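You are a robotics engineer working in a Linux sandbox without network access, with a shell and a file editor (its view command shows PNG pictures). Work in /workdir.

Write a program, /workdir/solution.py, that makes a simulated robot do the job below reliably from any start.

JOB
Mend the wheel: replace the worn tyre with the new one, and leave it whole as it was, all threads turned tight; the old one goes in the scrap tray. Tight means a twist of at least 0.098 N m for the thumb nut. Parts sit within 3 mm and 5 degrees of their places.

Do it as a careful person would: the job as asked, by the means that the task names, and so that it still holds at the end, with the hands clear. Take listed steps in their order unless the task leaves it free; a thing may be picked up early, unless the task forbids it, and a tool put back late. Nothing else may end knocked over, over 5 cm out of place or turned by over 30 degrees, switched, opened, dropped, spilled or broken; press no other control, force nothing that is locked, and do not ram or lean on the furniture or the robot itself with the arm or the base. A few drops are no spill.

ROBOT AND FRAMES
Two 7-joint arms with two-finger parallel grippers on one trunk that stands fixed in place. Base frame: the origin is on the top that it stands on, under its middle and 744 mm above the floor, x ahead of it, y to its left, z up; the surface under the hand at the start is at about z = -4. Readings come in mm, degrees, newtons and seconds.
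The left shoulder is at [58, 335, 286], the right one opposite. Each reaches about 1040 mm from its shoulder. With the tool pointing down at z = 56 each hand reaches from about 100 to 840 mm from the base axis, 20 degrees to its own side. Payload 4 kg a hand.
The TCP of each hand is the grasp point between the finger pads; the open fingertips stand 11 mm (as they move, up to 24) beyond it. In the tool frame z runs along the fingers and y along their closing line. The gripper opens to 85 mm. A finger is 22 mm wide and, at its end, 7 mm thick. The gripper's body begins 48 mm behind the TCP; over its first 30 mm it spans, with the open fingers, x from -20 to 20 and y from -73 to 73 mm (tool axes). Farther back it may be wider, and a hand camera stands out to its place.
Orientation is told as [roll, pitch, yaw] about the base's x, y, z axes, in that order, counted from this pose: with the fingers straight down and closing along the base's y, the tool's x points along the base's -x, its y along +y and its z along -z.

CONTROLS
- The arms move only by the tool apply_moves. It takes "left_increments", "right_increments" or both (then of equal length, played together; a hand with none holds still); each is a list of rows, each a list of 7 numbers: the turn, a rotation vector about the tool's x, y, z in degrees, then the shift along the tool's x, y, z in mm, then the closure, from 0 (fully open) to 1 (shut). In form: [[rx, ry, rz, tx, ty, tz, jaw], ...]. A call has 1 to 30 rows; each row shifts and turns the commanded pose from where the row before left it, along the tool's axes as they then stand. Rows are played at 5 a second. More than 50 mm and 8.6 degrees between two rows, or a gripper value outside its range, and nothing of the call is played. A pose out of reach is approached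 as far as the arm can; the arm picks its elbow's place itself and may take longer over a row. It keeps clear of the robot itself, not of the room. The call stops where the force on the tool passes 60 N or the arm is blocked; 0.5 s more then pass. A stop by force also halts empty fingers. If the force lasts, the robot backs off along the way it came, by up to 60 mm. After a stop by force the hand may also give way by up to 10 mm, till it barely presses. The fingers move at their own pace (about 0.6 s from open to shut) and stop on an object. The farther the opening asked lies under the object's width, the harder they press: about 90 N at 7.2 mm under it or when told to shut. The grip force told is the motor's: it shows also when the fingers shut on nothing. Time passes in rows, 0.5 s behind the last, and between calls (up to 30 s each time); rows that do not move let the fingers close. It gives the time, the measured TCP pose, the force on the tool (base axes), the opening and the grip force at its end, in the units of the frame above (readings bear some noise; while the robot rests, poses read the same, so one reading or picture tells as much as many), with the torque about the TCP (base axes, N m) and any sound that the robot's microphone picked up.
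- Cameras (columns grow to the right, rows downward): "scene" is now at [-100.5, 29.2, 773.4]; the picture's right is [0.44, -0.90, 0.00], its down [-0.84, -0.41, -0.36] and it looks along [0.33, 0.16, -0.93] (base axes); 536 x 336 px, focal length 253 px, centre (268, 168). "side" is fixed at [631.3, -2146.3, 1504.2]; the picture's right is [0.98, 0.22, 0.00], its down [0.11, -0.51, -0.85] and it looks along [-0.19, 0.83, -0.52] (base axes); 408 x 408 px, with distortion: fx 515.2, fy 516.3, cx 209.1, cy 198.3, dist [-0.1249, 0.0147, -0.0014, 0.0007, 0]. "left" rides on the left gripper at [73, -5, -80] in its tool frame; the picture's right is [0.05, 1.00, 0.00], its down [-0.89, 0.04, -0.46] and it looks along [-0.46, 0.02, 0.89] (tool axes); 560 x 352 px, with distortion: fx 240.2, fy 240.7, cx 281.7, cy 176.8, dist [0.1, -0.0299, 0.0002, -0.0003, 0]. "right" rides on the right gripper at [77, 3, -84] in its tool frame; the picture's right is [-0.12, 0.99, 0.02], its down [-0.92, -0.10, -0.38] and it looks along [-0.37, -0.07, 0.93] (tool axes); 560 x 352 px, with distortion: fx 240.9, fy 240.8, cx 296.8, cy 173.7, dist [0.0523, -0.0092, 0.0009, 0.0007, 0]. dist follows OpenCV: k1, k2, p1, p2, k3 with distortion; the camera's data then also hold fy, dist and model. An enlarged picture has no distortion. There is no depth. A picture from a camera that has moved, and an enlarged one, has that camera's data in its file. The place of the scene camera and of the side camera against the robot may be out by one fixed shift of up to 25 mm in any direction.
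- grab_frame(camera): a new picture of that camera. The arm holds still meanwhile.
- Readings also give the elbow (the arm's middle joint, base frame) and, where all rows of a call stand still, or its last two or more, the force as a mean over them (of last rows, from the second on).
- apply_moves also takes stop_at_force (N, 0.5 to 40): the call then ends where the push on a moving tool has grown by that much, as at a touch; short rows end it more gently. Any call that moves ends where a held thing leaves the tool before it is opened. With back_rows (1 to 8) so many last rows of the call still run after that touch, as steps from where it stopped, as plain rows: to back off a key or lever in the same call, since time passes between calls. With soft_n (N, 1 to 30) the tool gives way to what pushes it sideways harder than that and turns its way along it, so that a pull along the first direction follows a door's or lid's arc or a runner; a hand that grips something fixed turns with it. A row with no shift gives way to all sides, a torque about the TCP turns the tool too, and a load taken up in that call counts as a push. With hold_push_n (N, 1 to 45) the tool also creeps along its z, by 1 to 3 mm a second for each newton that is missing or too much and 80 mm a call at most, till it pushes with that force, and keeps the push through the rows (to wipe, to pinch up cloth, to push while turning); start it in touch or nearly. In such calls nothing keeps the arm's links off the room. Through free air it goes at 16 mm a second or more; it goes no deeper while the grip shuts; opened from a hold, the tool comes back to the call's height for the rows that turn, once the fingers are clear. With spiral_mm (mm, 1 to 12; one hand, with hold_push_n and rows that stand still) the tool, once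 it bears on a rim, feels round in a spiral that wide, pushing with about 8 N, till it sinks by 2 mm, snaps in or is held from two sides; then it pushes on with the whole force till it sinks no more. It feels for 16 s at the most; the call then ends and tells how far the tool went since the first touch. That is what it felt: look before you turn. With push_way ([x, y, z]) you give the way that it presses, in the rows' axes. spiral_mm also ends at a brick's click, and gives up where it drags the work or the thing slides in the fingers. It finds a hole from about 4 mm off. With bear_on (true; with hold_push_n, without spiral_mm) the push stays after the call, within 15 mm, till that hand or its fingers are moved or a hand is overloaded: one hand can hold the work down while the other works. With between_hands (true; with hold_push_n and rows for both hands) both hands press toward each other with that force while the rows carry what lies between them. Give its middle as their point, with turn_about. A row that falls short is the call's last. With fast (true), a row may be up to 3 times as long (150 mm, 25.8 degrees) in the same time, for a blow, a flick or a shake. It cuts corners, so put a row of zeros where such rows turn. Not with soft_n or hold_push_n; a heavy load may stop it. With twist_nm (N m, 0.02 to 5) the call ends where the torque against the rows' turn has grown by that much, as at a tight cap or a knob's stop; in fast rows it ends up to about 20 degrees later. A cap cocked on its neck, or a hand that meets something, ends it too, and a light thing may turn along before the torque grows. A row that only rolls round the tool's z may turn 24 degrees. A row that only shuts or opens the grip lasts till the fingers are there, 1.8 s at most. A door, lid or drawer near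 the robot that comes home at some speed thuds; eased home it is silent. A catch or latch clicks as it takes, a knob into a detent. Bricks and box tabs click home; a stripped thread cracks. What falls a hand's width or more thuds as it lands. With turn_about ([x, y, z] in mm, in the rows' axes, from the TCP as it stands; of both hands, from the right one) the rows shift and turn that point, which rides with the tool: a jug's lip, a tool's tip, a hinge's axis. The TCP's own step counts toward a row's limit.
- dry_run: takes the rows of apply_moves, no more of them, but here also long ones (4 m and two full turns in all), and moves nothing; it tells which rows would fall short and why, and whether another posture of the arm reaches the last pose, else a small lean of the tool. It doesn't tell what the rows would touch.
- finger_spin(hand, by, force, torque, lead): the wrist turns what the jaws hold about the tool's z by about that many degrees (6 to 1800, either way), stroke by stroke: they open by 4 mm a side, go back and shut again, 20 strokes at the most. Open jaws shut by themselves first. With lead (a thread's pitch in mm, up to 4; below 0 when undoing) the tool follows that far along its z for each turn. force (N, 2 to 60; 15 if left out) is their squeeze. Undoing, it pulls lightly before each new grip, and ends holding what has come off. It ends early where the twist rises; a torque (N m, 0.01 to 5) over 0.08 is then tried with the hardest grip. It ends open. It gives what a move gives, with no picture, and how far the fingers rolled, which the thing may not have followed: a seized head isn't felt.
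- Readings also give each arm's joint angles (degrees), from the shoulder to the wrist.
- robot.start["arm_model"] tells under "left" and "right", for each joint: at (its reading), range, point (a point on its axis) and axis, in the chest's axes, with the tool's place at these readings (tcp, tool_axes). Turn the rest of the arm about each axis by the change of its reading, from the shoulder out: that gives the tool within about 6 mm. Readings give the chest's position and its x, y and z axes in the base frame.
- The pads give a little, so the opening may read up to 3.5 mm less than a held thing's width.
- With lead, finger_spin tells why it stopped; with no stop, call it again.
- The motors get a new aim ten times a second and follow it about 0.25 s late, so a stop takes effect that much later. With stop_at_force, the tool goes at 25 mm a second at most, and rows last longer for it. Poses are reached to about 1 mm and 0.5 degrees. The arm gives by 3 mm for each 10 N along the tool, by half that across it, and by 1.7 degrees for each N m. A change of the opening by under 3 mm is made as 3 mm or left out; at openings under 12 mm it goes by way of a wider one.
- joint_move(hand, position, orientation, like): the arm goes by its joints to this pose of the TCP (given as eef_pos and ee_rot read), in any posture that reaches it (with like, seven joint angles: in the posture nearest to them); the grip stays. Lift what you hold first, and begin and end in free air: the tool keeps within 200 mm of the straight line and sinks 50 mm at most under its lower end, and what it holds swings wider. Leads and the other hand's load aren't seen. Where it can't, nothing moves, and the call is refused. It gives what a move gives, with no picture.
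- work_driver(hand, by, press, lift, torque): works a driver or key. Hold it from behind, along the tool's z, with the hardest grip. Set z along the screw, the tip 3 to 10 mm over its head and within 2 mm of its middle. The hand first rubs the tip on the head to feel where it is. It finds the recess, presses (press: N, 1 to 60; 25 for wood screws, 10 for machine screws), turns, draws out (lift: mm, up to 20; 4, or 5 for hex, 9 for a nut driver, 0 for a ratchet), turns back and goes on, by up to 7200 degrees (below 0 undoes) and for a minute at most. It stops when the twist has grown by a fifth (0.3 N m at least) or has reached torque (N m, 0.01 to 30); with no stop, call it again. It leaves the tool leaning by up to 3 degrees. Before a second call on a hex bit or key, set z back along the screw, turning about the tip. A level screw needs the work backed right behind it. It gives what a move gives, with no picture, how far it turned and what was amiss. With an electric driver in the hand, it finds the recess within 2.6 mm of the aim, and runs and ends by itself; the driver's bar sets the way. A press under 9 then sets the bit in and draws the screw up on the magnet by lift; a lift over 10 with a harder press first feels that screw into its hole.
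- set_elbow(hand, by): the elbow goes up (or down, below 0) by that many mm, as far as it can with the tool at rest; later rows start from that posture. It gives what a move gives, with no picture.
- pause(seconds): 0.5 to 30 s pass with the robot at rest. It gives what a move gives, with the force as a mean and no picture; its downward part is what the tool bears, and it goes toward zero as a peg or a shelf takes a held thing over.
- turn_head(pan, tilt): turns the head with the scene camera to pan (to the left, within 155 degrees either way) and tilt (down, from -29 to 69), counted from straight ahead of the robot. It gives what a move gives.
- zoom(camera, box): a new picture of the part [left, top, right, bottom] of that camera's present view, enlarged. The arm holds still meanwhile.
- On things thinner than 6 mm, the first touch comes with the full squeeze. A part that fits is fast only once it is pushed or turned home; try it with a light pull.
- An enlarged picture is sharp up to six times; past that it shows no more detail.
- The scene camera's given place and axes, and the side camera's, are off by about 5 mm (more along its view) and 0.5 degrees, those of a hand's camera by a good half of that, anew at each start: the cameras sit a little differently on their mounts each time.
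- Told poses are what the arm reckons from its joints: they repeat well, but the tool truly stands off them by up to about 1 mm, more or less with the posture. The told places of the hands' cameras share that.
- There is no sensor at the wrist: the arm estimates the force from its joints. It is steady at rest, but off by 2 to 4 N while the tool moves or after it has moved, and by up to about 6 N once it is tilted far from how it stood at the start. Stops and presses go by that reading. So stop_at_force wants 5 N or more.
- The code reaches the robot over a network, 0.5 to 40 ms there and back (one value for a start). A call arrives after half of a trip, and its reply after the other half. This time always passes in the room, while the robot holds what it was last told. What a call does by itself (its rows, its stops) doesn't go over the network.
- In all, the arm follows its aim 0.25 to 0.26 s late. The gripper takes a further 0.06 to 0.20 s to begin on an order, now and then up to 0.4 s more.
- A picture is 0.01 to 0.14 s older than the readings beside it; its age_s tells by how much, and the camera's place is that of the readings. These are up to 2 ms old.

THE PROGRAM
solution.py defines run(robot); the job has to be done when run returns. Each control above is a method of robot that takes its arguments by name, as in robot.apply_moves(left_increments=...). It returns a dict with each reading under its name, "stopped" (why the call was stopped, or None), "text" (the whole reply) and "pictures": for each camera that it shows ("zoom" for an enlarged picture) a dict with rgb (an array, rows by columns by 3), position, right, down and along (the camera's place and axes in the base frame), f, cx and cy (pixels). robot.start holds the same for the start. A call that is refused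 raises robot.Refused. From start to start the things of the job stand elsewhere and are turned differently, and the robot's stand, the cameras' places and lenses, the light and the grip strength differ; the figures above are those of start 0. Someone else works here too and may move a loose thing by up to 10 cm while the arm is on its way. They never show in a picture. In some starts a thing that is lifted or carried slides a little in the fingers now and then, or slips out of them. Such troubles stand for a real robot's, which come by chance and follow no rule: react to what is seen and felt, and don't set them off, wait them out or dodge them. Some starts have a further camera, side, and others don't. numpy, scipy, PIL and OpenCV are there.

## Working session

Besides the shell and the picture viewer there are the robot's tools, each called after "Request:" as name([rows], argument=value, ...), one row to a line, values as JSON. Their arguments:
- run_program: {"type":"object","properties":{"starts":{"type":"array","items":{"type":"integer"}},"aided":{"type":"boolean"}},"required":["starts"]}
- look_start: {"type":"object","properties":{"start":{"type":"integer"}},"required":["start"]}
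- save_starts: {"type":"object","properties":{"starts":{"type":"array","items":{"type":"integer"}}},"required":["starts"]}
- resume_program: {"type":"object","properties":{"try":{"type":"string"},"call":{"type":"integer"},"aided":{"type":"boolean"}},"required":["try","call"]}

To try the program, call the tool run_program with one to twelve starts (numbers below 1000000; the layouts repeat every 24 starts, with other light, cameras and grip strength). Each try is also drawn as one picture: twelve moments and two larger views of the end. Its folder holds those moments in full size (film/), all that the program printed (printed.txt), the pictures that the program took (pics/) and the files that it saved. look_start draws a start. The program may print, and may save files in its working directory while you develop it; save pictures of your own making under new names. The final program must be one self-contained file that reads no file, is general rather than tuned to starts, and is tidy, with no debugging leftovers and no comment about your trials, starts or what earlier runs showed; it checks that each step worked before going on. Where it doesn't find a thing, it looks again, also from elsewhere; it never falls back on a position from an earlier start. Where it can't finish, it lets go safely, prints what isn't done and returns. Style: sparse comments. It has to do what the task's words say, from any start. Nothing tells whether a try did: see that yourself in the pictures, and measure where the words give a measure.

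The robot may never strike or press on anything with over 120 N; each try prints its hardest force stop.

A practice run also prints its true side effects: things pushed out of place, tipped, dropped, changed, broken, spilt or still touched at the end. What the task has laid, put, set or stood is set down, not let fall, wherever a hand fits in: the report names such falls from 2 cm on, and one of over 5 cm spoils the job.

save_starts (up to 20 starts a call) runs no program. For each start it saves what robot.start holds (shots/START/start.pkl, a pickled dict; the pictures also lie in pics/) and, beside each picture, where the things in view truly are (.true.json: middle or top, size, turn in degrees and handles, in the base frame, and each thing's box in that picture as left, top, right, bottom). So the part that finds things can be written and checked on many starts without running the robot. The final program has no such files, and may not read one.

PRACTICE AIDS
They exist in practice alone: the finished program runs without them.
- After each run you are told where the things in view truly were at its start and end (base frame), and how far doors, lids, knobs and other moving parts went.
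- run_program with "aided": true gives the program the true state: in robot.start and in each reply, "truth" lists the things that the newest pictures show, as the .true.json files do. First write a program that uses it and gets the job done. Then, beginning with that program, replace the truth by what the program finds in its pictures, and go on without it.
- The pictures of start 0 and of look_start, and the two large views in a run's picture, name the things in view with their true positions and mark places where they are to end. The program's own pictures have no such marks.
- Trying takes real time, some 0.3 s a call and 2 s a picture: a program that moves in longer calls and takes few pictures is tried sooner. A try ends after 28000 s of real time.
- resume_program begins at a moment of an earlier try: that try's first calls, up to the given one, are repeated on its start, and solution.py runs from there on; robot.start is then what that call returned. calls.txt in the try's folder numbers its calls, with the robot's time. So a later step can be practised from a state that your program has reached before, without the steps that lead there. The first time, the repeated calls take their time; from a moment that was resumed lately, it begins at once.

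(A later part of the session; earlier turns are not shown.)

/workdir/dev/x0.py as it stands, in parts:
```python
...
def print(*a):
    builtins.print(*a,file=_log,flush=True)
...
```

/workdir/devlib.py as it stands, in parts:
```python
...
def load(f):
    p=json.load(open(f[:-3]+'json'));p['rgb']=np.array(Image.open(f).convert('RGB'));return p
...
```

View /workdir/runs/066_start7025/film.png

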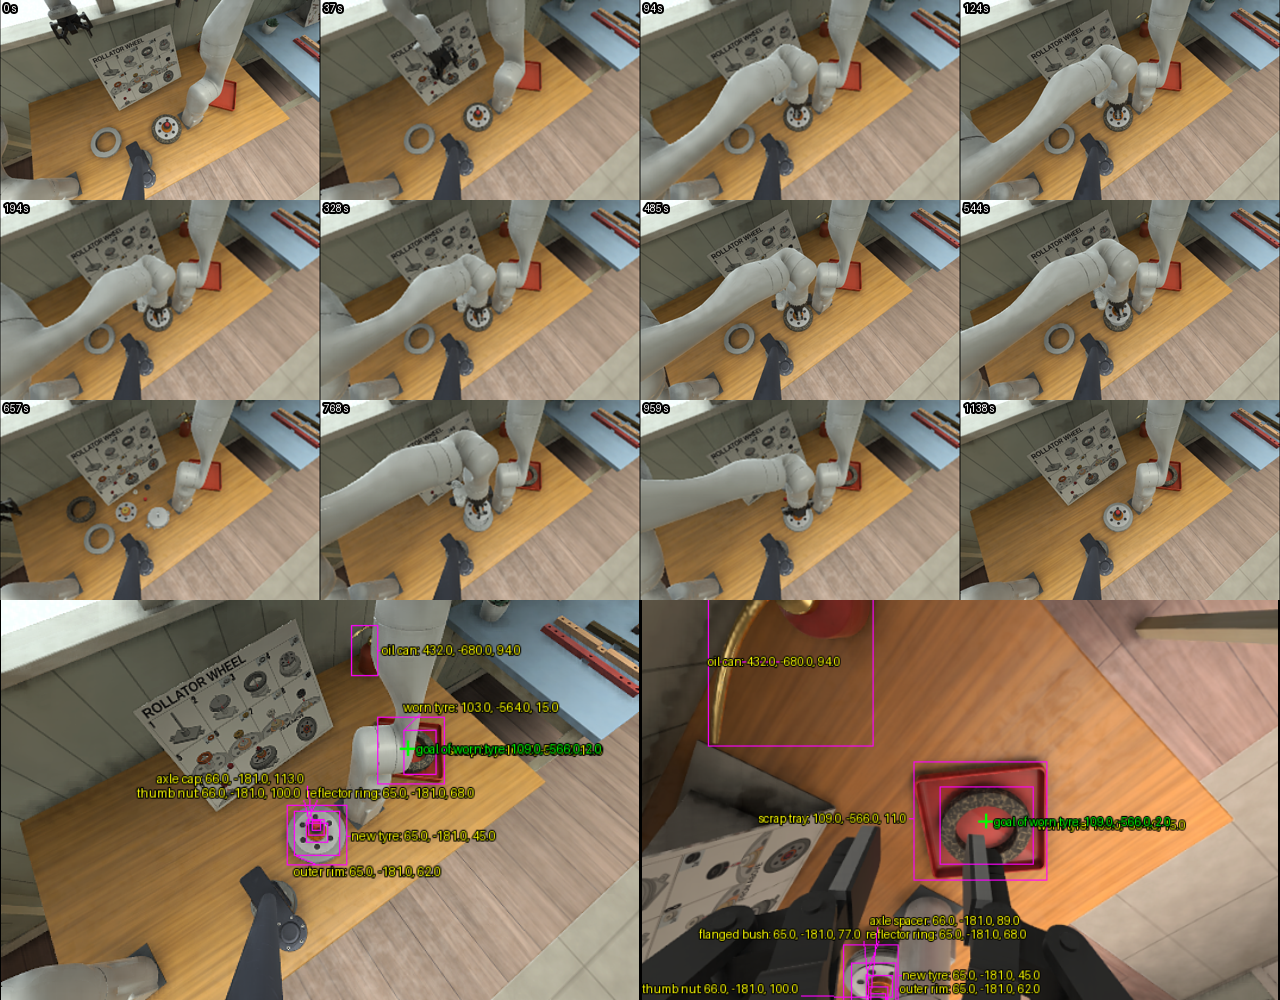

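```bash
cd /workdir && python3 - <<'E'
import glob,os
for d in sorted(glob.glob('runs/06[56]_*')):
    calls=[l.split() for l in open(d+'/calls.txt')]
    names=[c[3] for c in calls]
    out=[]
    i=0
    while i<len(names):
        if names[i] in('grab_frame','zoom'):
            j=i
            while j<len(names) and names[j] in('grab_frame','zoom'): j+=1
            if j-i>=3: out.append((calls[i][0],calls[i][1],''.join(n[0] for n in names[i:j])))
            i=j
        else: i+=1
    print(d,out)
E
for s in 065_start7014 065_start7019 066_start7023 066_start7028 066_start7029; do echo $s; ls runs/$s/pics | grep png | sed 's/.png//' | tr '\n' ' '; echo; done
```

```text
runs/065_start7008 []
runs/065_start7009 []
runs/065_start7010 []
runs/065_start7011 []
runs/065_start7012 []
runs/065_start7013 []
runs/065_start7014 [('342', '662.7', 'gzzzz')]
runs/065_start7015 []
runs/065_start7016 []
runs/065_start7017 []
runs/065_start7018 []
runs/065_start7019 [('452', '948.8', 'ggzzzz'), ('466', '971.6', 'gzzzz')]
runs/066_start7020 []
runs/066_start7021 []
runs/066_start7022 []
runs/066_start7023 [('280', '607.1', 'gzzzz')]
runs/066_start7024 []
runs/066_start7025 [('269', '607.0', 'gzzzz'), ('308', '651.8', 'gzz')]
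runs/066_start7026 []
runs/066_start7027 []
runs/066_start7028 []
runs/066_start7029 []
runs/066_start7030 []
runs/066_start7031 []
065_start7014
000_left 000_right 000_scene 002_scene 004_scene 006_scene 008_scene 009_zoom 022_zoom 029_right 034_left 038_zoom 043_zoom 049_zoom 062_scene 078_zoom 088_scene 090_scene 093_zoom 106_zoom 198_scene 200_scene 203_zoom 213_zoom 221_scene 223_scene 227_zoom 238_zoom 247_scene 251_zoom 262_zoom 270_zoom 275_left 276_zoom 279_zoom 287_zoom 290_zoom 294_left 299_zoom 310_left 315_zoom 325_zoom 334_zoom 336_zoom 339_left 343_zoom 353_zoom 360_zoom 364_zoom 367_left 371_zoom 384_left 385_zoom 386_zoom 387_zoom 388_zoom 393_zoom 402_zoom 413_zoom 416_left 420_zoom 430_zoom 440_zoom 444_zoom 513_zoom 523_left 527_zoom 537_zoom 547_zoom 
065_start7019
000_left 000_right 000_scene 002_scene 004_scene 006_scene 008_scene 009_zoom 021_zoom 026_right 030_left 037_zoom 040_zoom 045_zoom 059_scene 075_zoom 090_scene 092_scene 095_zoom 108_zoom 202_scene 204_scene 209_zoom 220_zoom 230_scene 232_scene 235_zoom 246_zoom 256_scene 260_zoom 271_zoom 278_zoom 283_left 284_left 287_left 294_left 297_zoom 299_left 304_zoom 315_left 323_zoom 325_zoom 328_left 332_zoom 344_zoom 353_zoom 357_zoom 360_left 364_zoom 378_zoom 390_zoom 393_left 397_zoom 408_zoom 421_zoom 425_zoom 484_zoom 495_left 499_zoom 501_left 502_left 503_zoom 504_zoom 505_zoom 506_zoom 510_zoom 515_left 516_zoom 517_zoom 518_zoom 520_zoom 524_zoom 534_zoom 547_zoom 
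066_start7023
000_left 000_right 000_scene 000_side 002_scene 004_scene 006_scene 008_scene 009_zoom 020_zoom 025_left 029_right 034_zoom 040_zoom 044_zoom 056_scene 074_zoom 086_scene 088_scene 091_zoom 104_zoom 200_scene 202_scene 205_zoom 216_zoom 223_scene 225_scene 228_zoom 239_zoom 248_scene 252_zoom 269_zoom 276_zoom 280_left 281_left 284_left 293_zoom 296_zoom 300_left 309_zoom 321_right 322_zoom 323_zoom 324_zoom 325_zoom 329_zoom 339_zoom 350_zoom 352_zoom 355_right 360_zoom 370_zoom 378_zoom 382_zoom 385_right 389_zoom 397_zoom 410_zoom 413_right 418_zoom 430_zoom 439_zoom 444_zoom 503_zoom 516_right 520_zoom 529_zoom 539_zoom 
066_start7028
000_left 000_right 000_scene 002_scene 004_scene 006_scene 008_scene 009_zoom 021_zoom 026_right 030_left 038_zoom 043_zoom 047_zoom 061_scene 081_zoom 090_scene 092_scene 097_zoom 109_zoom 202_scene 204_scene 207_zoom 217_zoom 225_scene 227_scene 230_zoom 241_zoom 254_scene 258_zoom 269_zoom 278_zoom 280_zoom 286_left 289_left 294_zoom 305_zoom 312_left 313_left 316_left 325_left 328_zoom 331_left 335_zoom 344_zoom 352_zoom 354_zoom 358_left 362_zoom 372_zoom 382_zoom 386_zoom 389_left 393_zoom 402_zoom 411_zoom 414_left 417_zoom 430_zoom 438_zoom 443_zoom 516_zoom 526_left 530_zoom 540_zoom 550_zoom 
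066_start7029
000_left 000_right 000_scene 002_scene 004_scene 006_scene 008_scene 009_zoom 022_zoom 027_right 031_left 036_zoom 041_zoom 047_zoom 063_scene 083_zoom 098_zoom 110_scene 112_scene 116_zoom 129_zoom 215_scene 217_scene 220_zoom 231_zoom 239_scene 241_scene 244_zoom 255_zoom 263_scene 267_zoom 282_zoom 290_zoom 292_zoom 313_zoom 318_right 319_zoom 322_zoom 330_zoom 333_zoom 337_right 345_zoom 354_left 364_zoom 367_zoom 370_left 374_zoom 383_zoom 390_zoom 394_zoom 398_left 402_zoom 410_zoom 418_zoom 422_left 426_zoom 437_zoom 447_zoom 452_zoom 508_zoom 518_left 522_zoom 532_zoom 542_zoom 
```

```bash
cd /workdir && python3 - <<'E'
import cv2,numpy as np
rows=[('065_start7014',['203_zoom','213_zoom','227_zoom','371_zoom','384_left','393_zoom']),
('065_start7019',['095_zoom','495_left','499_zoom','502_left','510_zoom','524_zoom']),
('066_start7023',['296_zoom','300_left','309_zoom','321_right','329_zoom','339_zoom']),
('066_start7025',['292_zoom','307_zoom','310_left','320_zoom','341_zoom','349_left'])]
out=[]
for d,ns in rows:
    r=[]
    for n in ns:
        im=cv2.imread(f'runs/{d}/pics/{n}.png'); im=cv2.resize(im,(320,210))
        cv2.putText(im,d[-4:]+' '+n,(4,16),0,0.5,(0,255,255),1); r.append(im)
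    out.append(np.hstack(r))
cv2.imwrite('/tmp/retries.png',np.vstack(out))
E
```

```text
(no output)
```

View /tmp/retries.png

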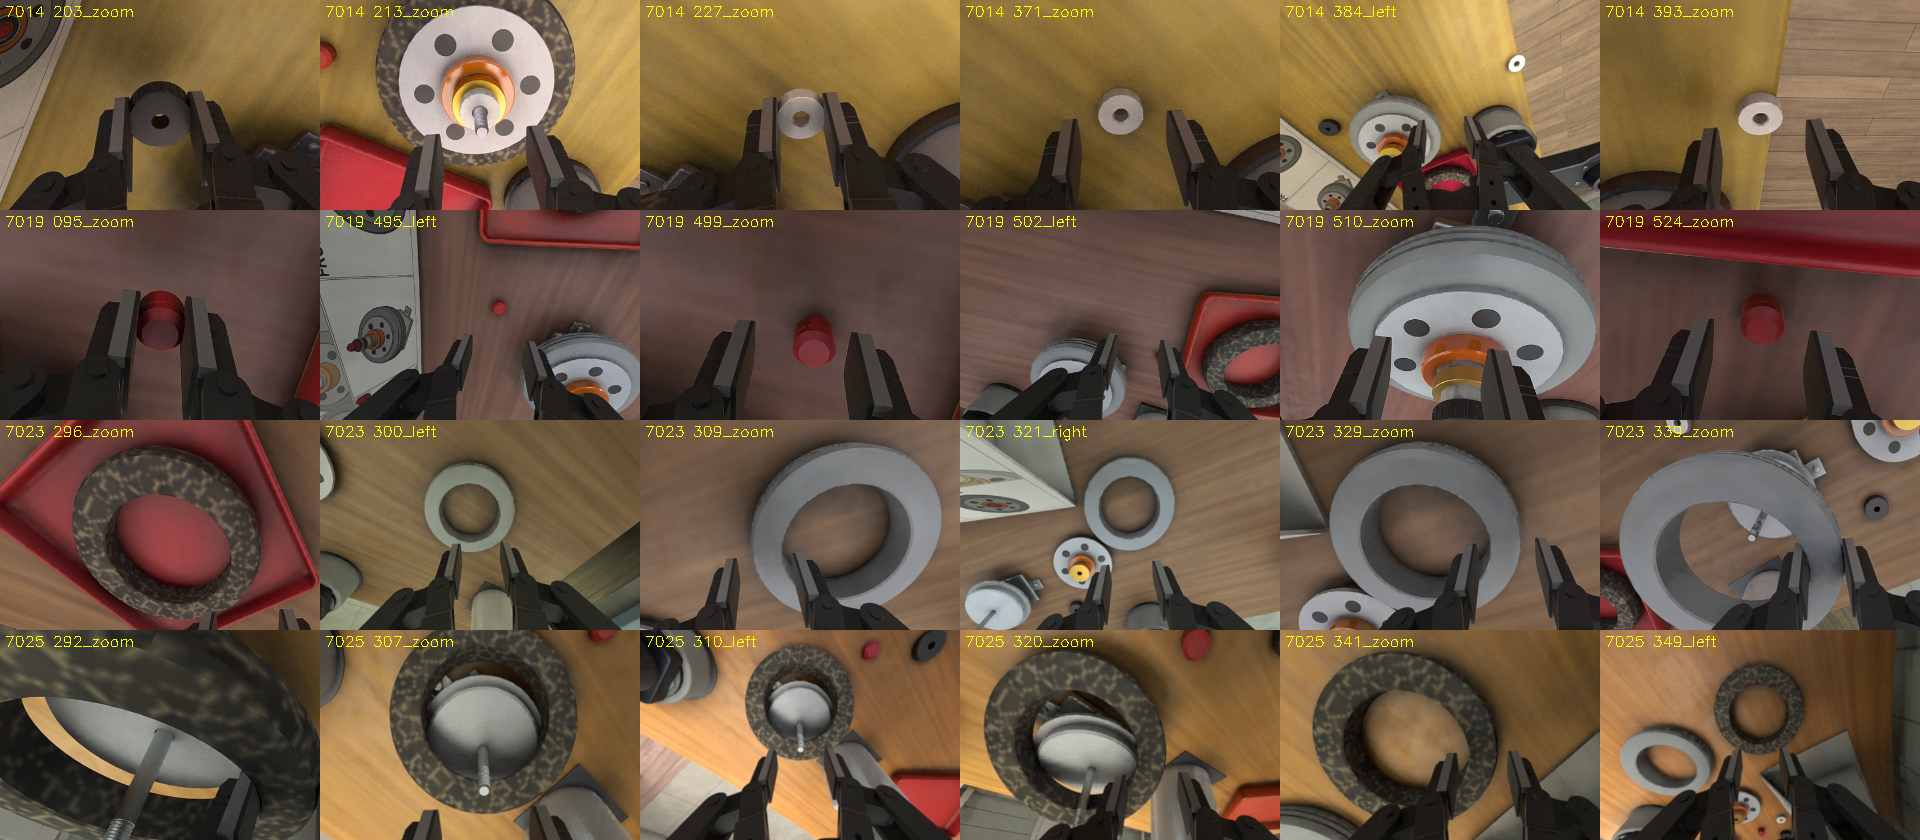

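```bash
cd /workdir && sed -n 443,480p runs/065_start7019/calls.txt | tr '\n' ';'; echo; sed -n 328,346p runs/065_start7014/calls.txt | tr '\n' ';'; echo; sed -n 267,284p runs/066_start7023/calls.txt | tr '\n' ';'; echo;  sed -n 78,112p runs/066_start7029/calls.txt | tr '\n' ';'; python3 - <<'E'
import cv2,numpy as np,json
rows=[('065_start7019',['495_left','499_zoom','501_left']),('065_start7019',['515_left','524_zoom','547_zoom']),('066_start7029',['083_zoom','098_zoom','116_zoom'])]
out=[]
for d,ns in rows:
    r=[]
    for n in ns:
        im=cv2.imread(f'runs/{d}/pics/{n}.png'); im=cv2.resize(im,(520,330))
        j=json.load(open(f'runs/{d}/pics/{n}.json')); print(d,n,j.get('position'))
        cv2.putText(im,d[-4:]+' '+n,(4,16),0,0.5,(0,255,255),1); r.append(im)
    out.append(np.hstack(r))
cv2.imwrite('/tmp/retries2.png',np.vstack(out))
E
```

```text
443 940.5 s apply_moves;444 942.0 s apply_moves;445 942.7 s apply_moves;446 942.7 s grab_frame;447 943.9 s apply_moves;448 946.9 s apply_moves;449 947.8 s apply_moves;450 947.8 s zoom;451 948.8 s apply_moves;452 948.8 s grab_frame;453 949.2 s grab_frame;454 952.4 s zoom;455 954.4 s zoom;456 957.2 s zoom;457 959.8 s zoom;458 963.5 s apply_moves;459 964.6 s apply_moves;460 967.3 s apply_moves;461 967.3 s zoom;462 968.4 s apply_moves;463 969.1 s apply_moves;464 970.5 s apply_moves;465 971.5 s set_elbow;466 971.6 s grab_frame;467 974.5 s zoom;468 976.7 s zoom;469 979.0 s zoom;470 981.2 s zoom;471 984.1 s apply_moves;472 985.2 s apply_moves;473 986.5 s apply_moves;474 986.5 s zoom;475 987.3 s apply_moves;476 988.8 s apply_moves;477 989.5 s apply_moves;478 991.1 s apply_moves;479 992.0 s apply_moves;480 992.7 s apply_moves;
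328 650.2 s apply_moves;329 651.1 s apply_moves;330 651.1 s zoom;331 651.9 s apply_moves;332 653.2 s apply_moves;333 653.9 s apply_moves;334 655.5 s apply_moves;335 656.4 s apply_moves;336 657.9 s apply_moves;337 659.4 s apply_moves;338 660.3 s apply_moves;339 661.2 s apply_moves;340 661.9 s apply_moves;341 662.7 s apply_moves;342 662.7 s grab_frame;343 665.3 s zoom;344 667.1 s zoom;345 668.7 s zoom;346 670.5 s zoom;
267 592.3 s apply_moves;268 592.3 s zoom;269 593.1 s apply_moves;270 594.7 s apply_moves;271 595.4 s apply_moves;272 596.5 s apply_moves;273 598.0 s apply_moves;274 601.3 s apply_moves;275 602.8 s apply_moves;276 603.9 s apply_moves;277 604.6 s apply_moves;278 605.6 s apply_moves;279 607.0 s apply_moves;280 607.1 s grab_frame;281 608.8 s zoom;282 608.9 s zoom;283 609.1 s zoom;284 609.2 s zoom;
78 118.6 s apply_moves;79 119.7 s apply_moves;80 120.4 s apply_moves;81 120.5 s zoom;82 121.2 s apply_moves;83 122.7 s apply_moves;84 123.4 s apply_moves;85 124.5 s apply_moves;86 125.2 s apply_moves;87 126.0 s apply_moves;88 129.6 s set_elbow;89 134.3 s apply_moves;90 135.3 s turn_head;91 135.3 s grab_frame;92 136.4 s turn_head;93 136.4 s grab_frame;94 139.0 s set_elbow;95 140.7 s apply_moves;96 142.2 s apply_moves;97 142.2 s zoom;98 143.1 s apply_moves;99 144.6 s apply_moves;100 147.1 s apply_moves;101 148.6 s apply_moves;102 149.3 s apply_moves;103 150.2 s apply_moves;104 151.3 s apply_moves;105 152.3 s apply_moves;106 153.5 s apply_moves;107 155.0 s apply_moves;108 155.0 s zoom;109 156.9 s apply_moves;110 158.8 s apply_moves;111 159.4 s apply_moves;112 166.9 s finger_spin;065_start7019 495_left [327.2, -287.5, 196.7]
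065_start7019 499_zoom [378.2, -191.0, 125.1]
065_start7019 501_left [378.6, -190.5, 196.3]
065_start7019 515_left [232.1, -270.8, 268.3]
065_start7019 524_zoom [257.4, -351.3, 125.4]
065_start7019 547_zoom [249.9, -132.6, 229.1]
066_start7029 083_zoom [219.2, -213.2, 232.5]
066_start7029 098_zoom [219.3, -212.8, 233.5]
066_start7029 116_zoom [354.7, -189.1, 133.8]
```

View /tmp/retries2.png

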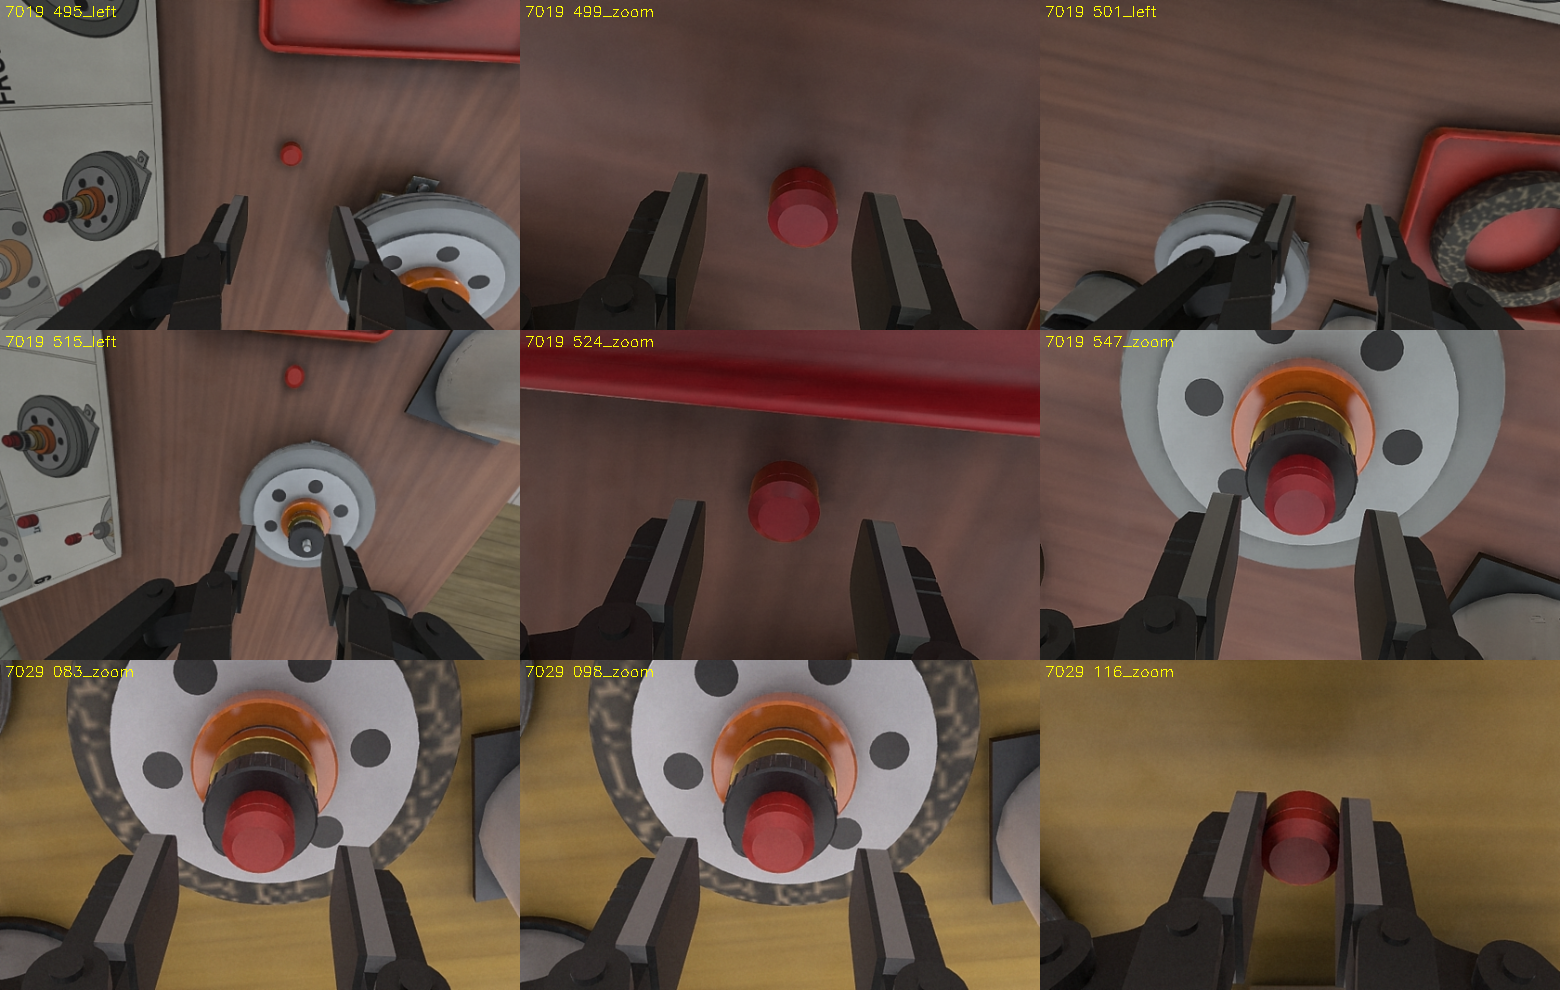

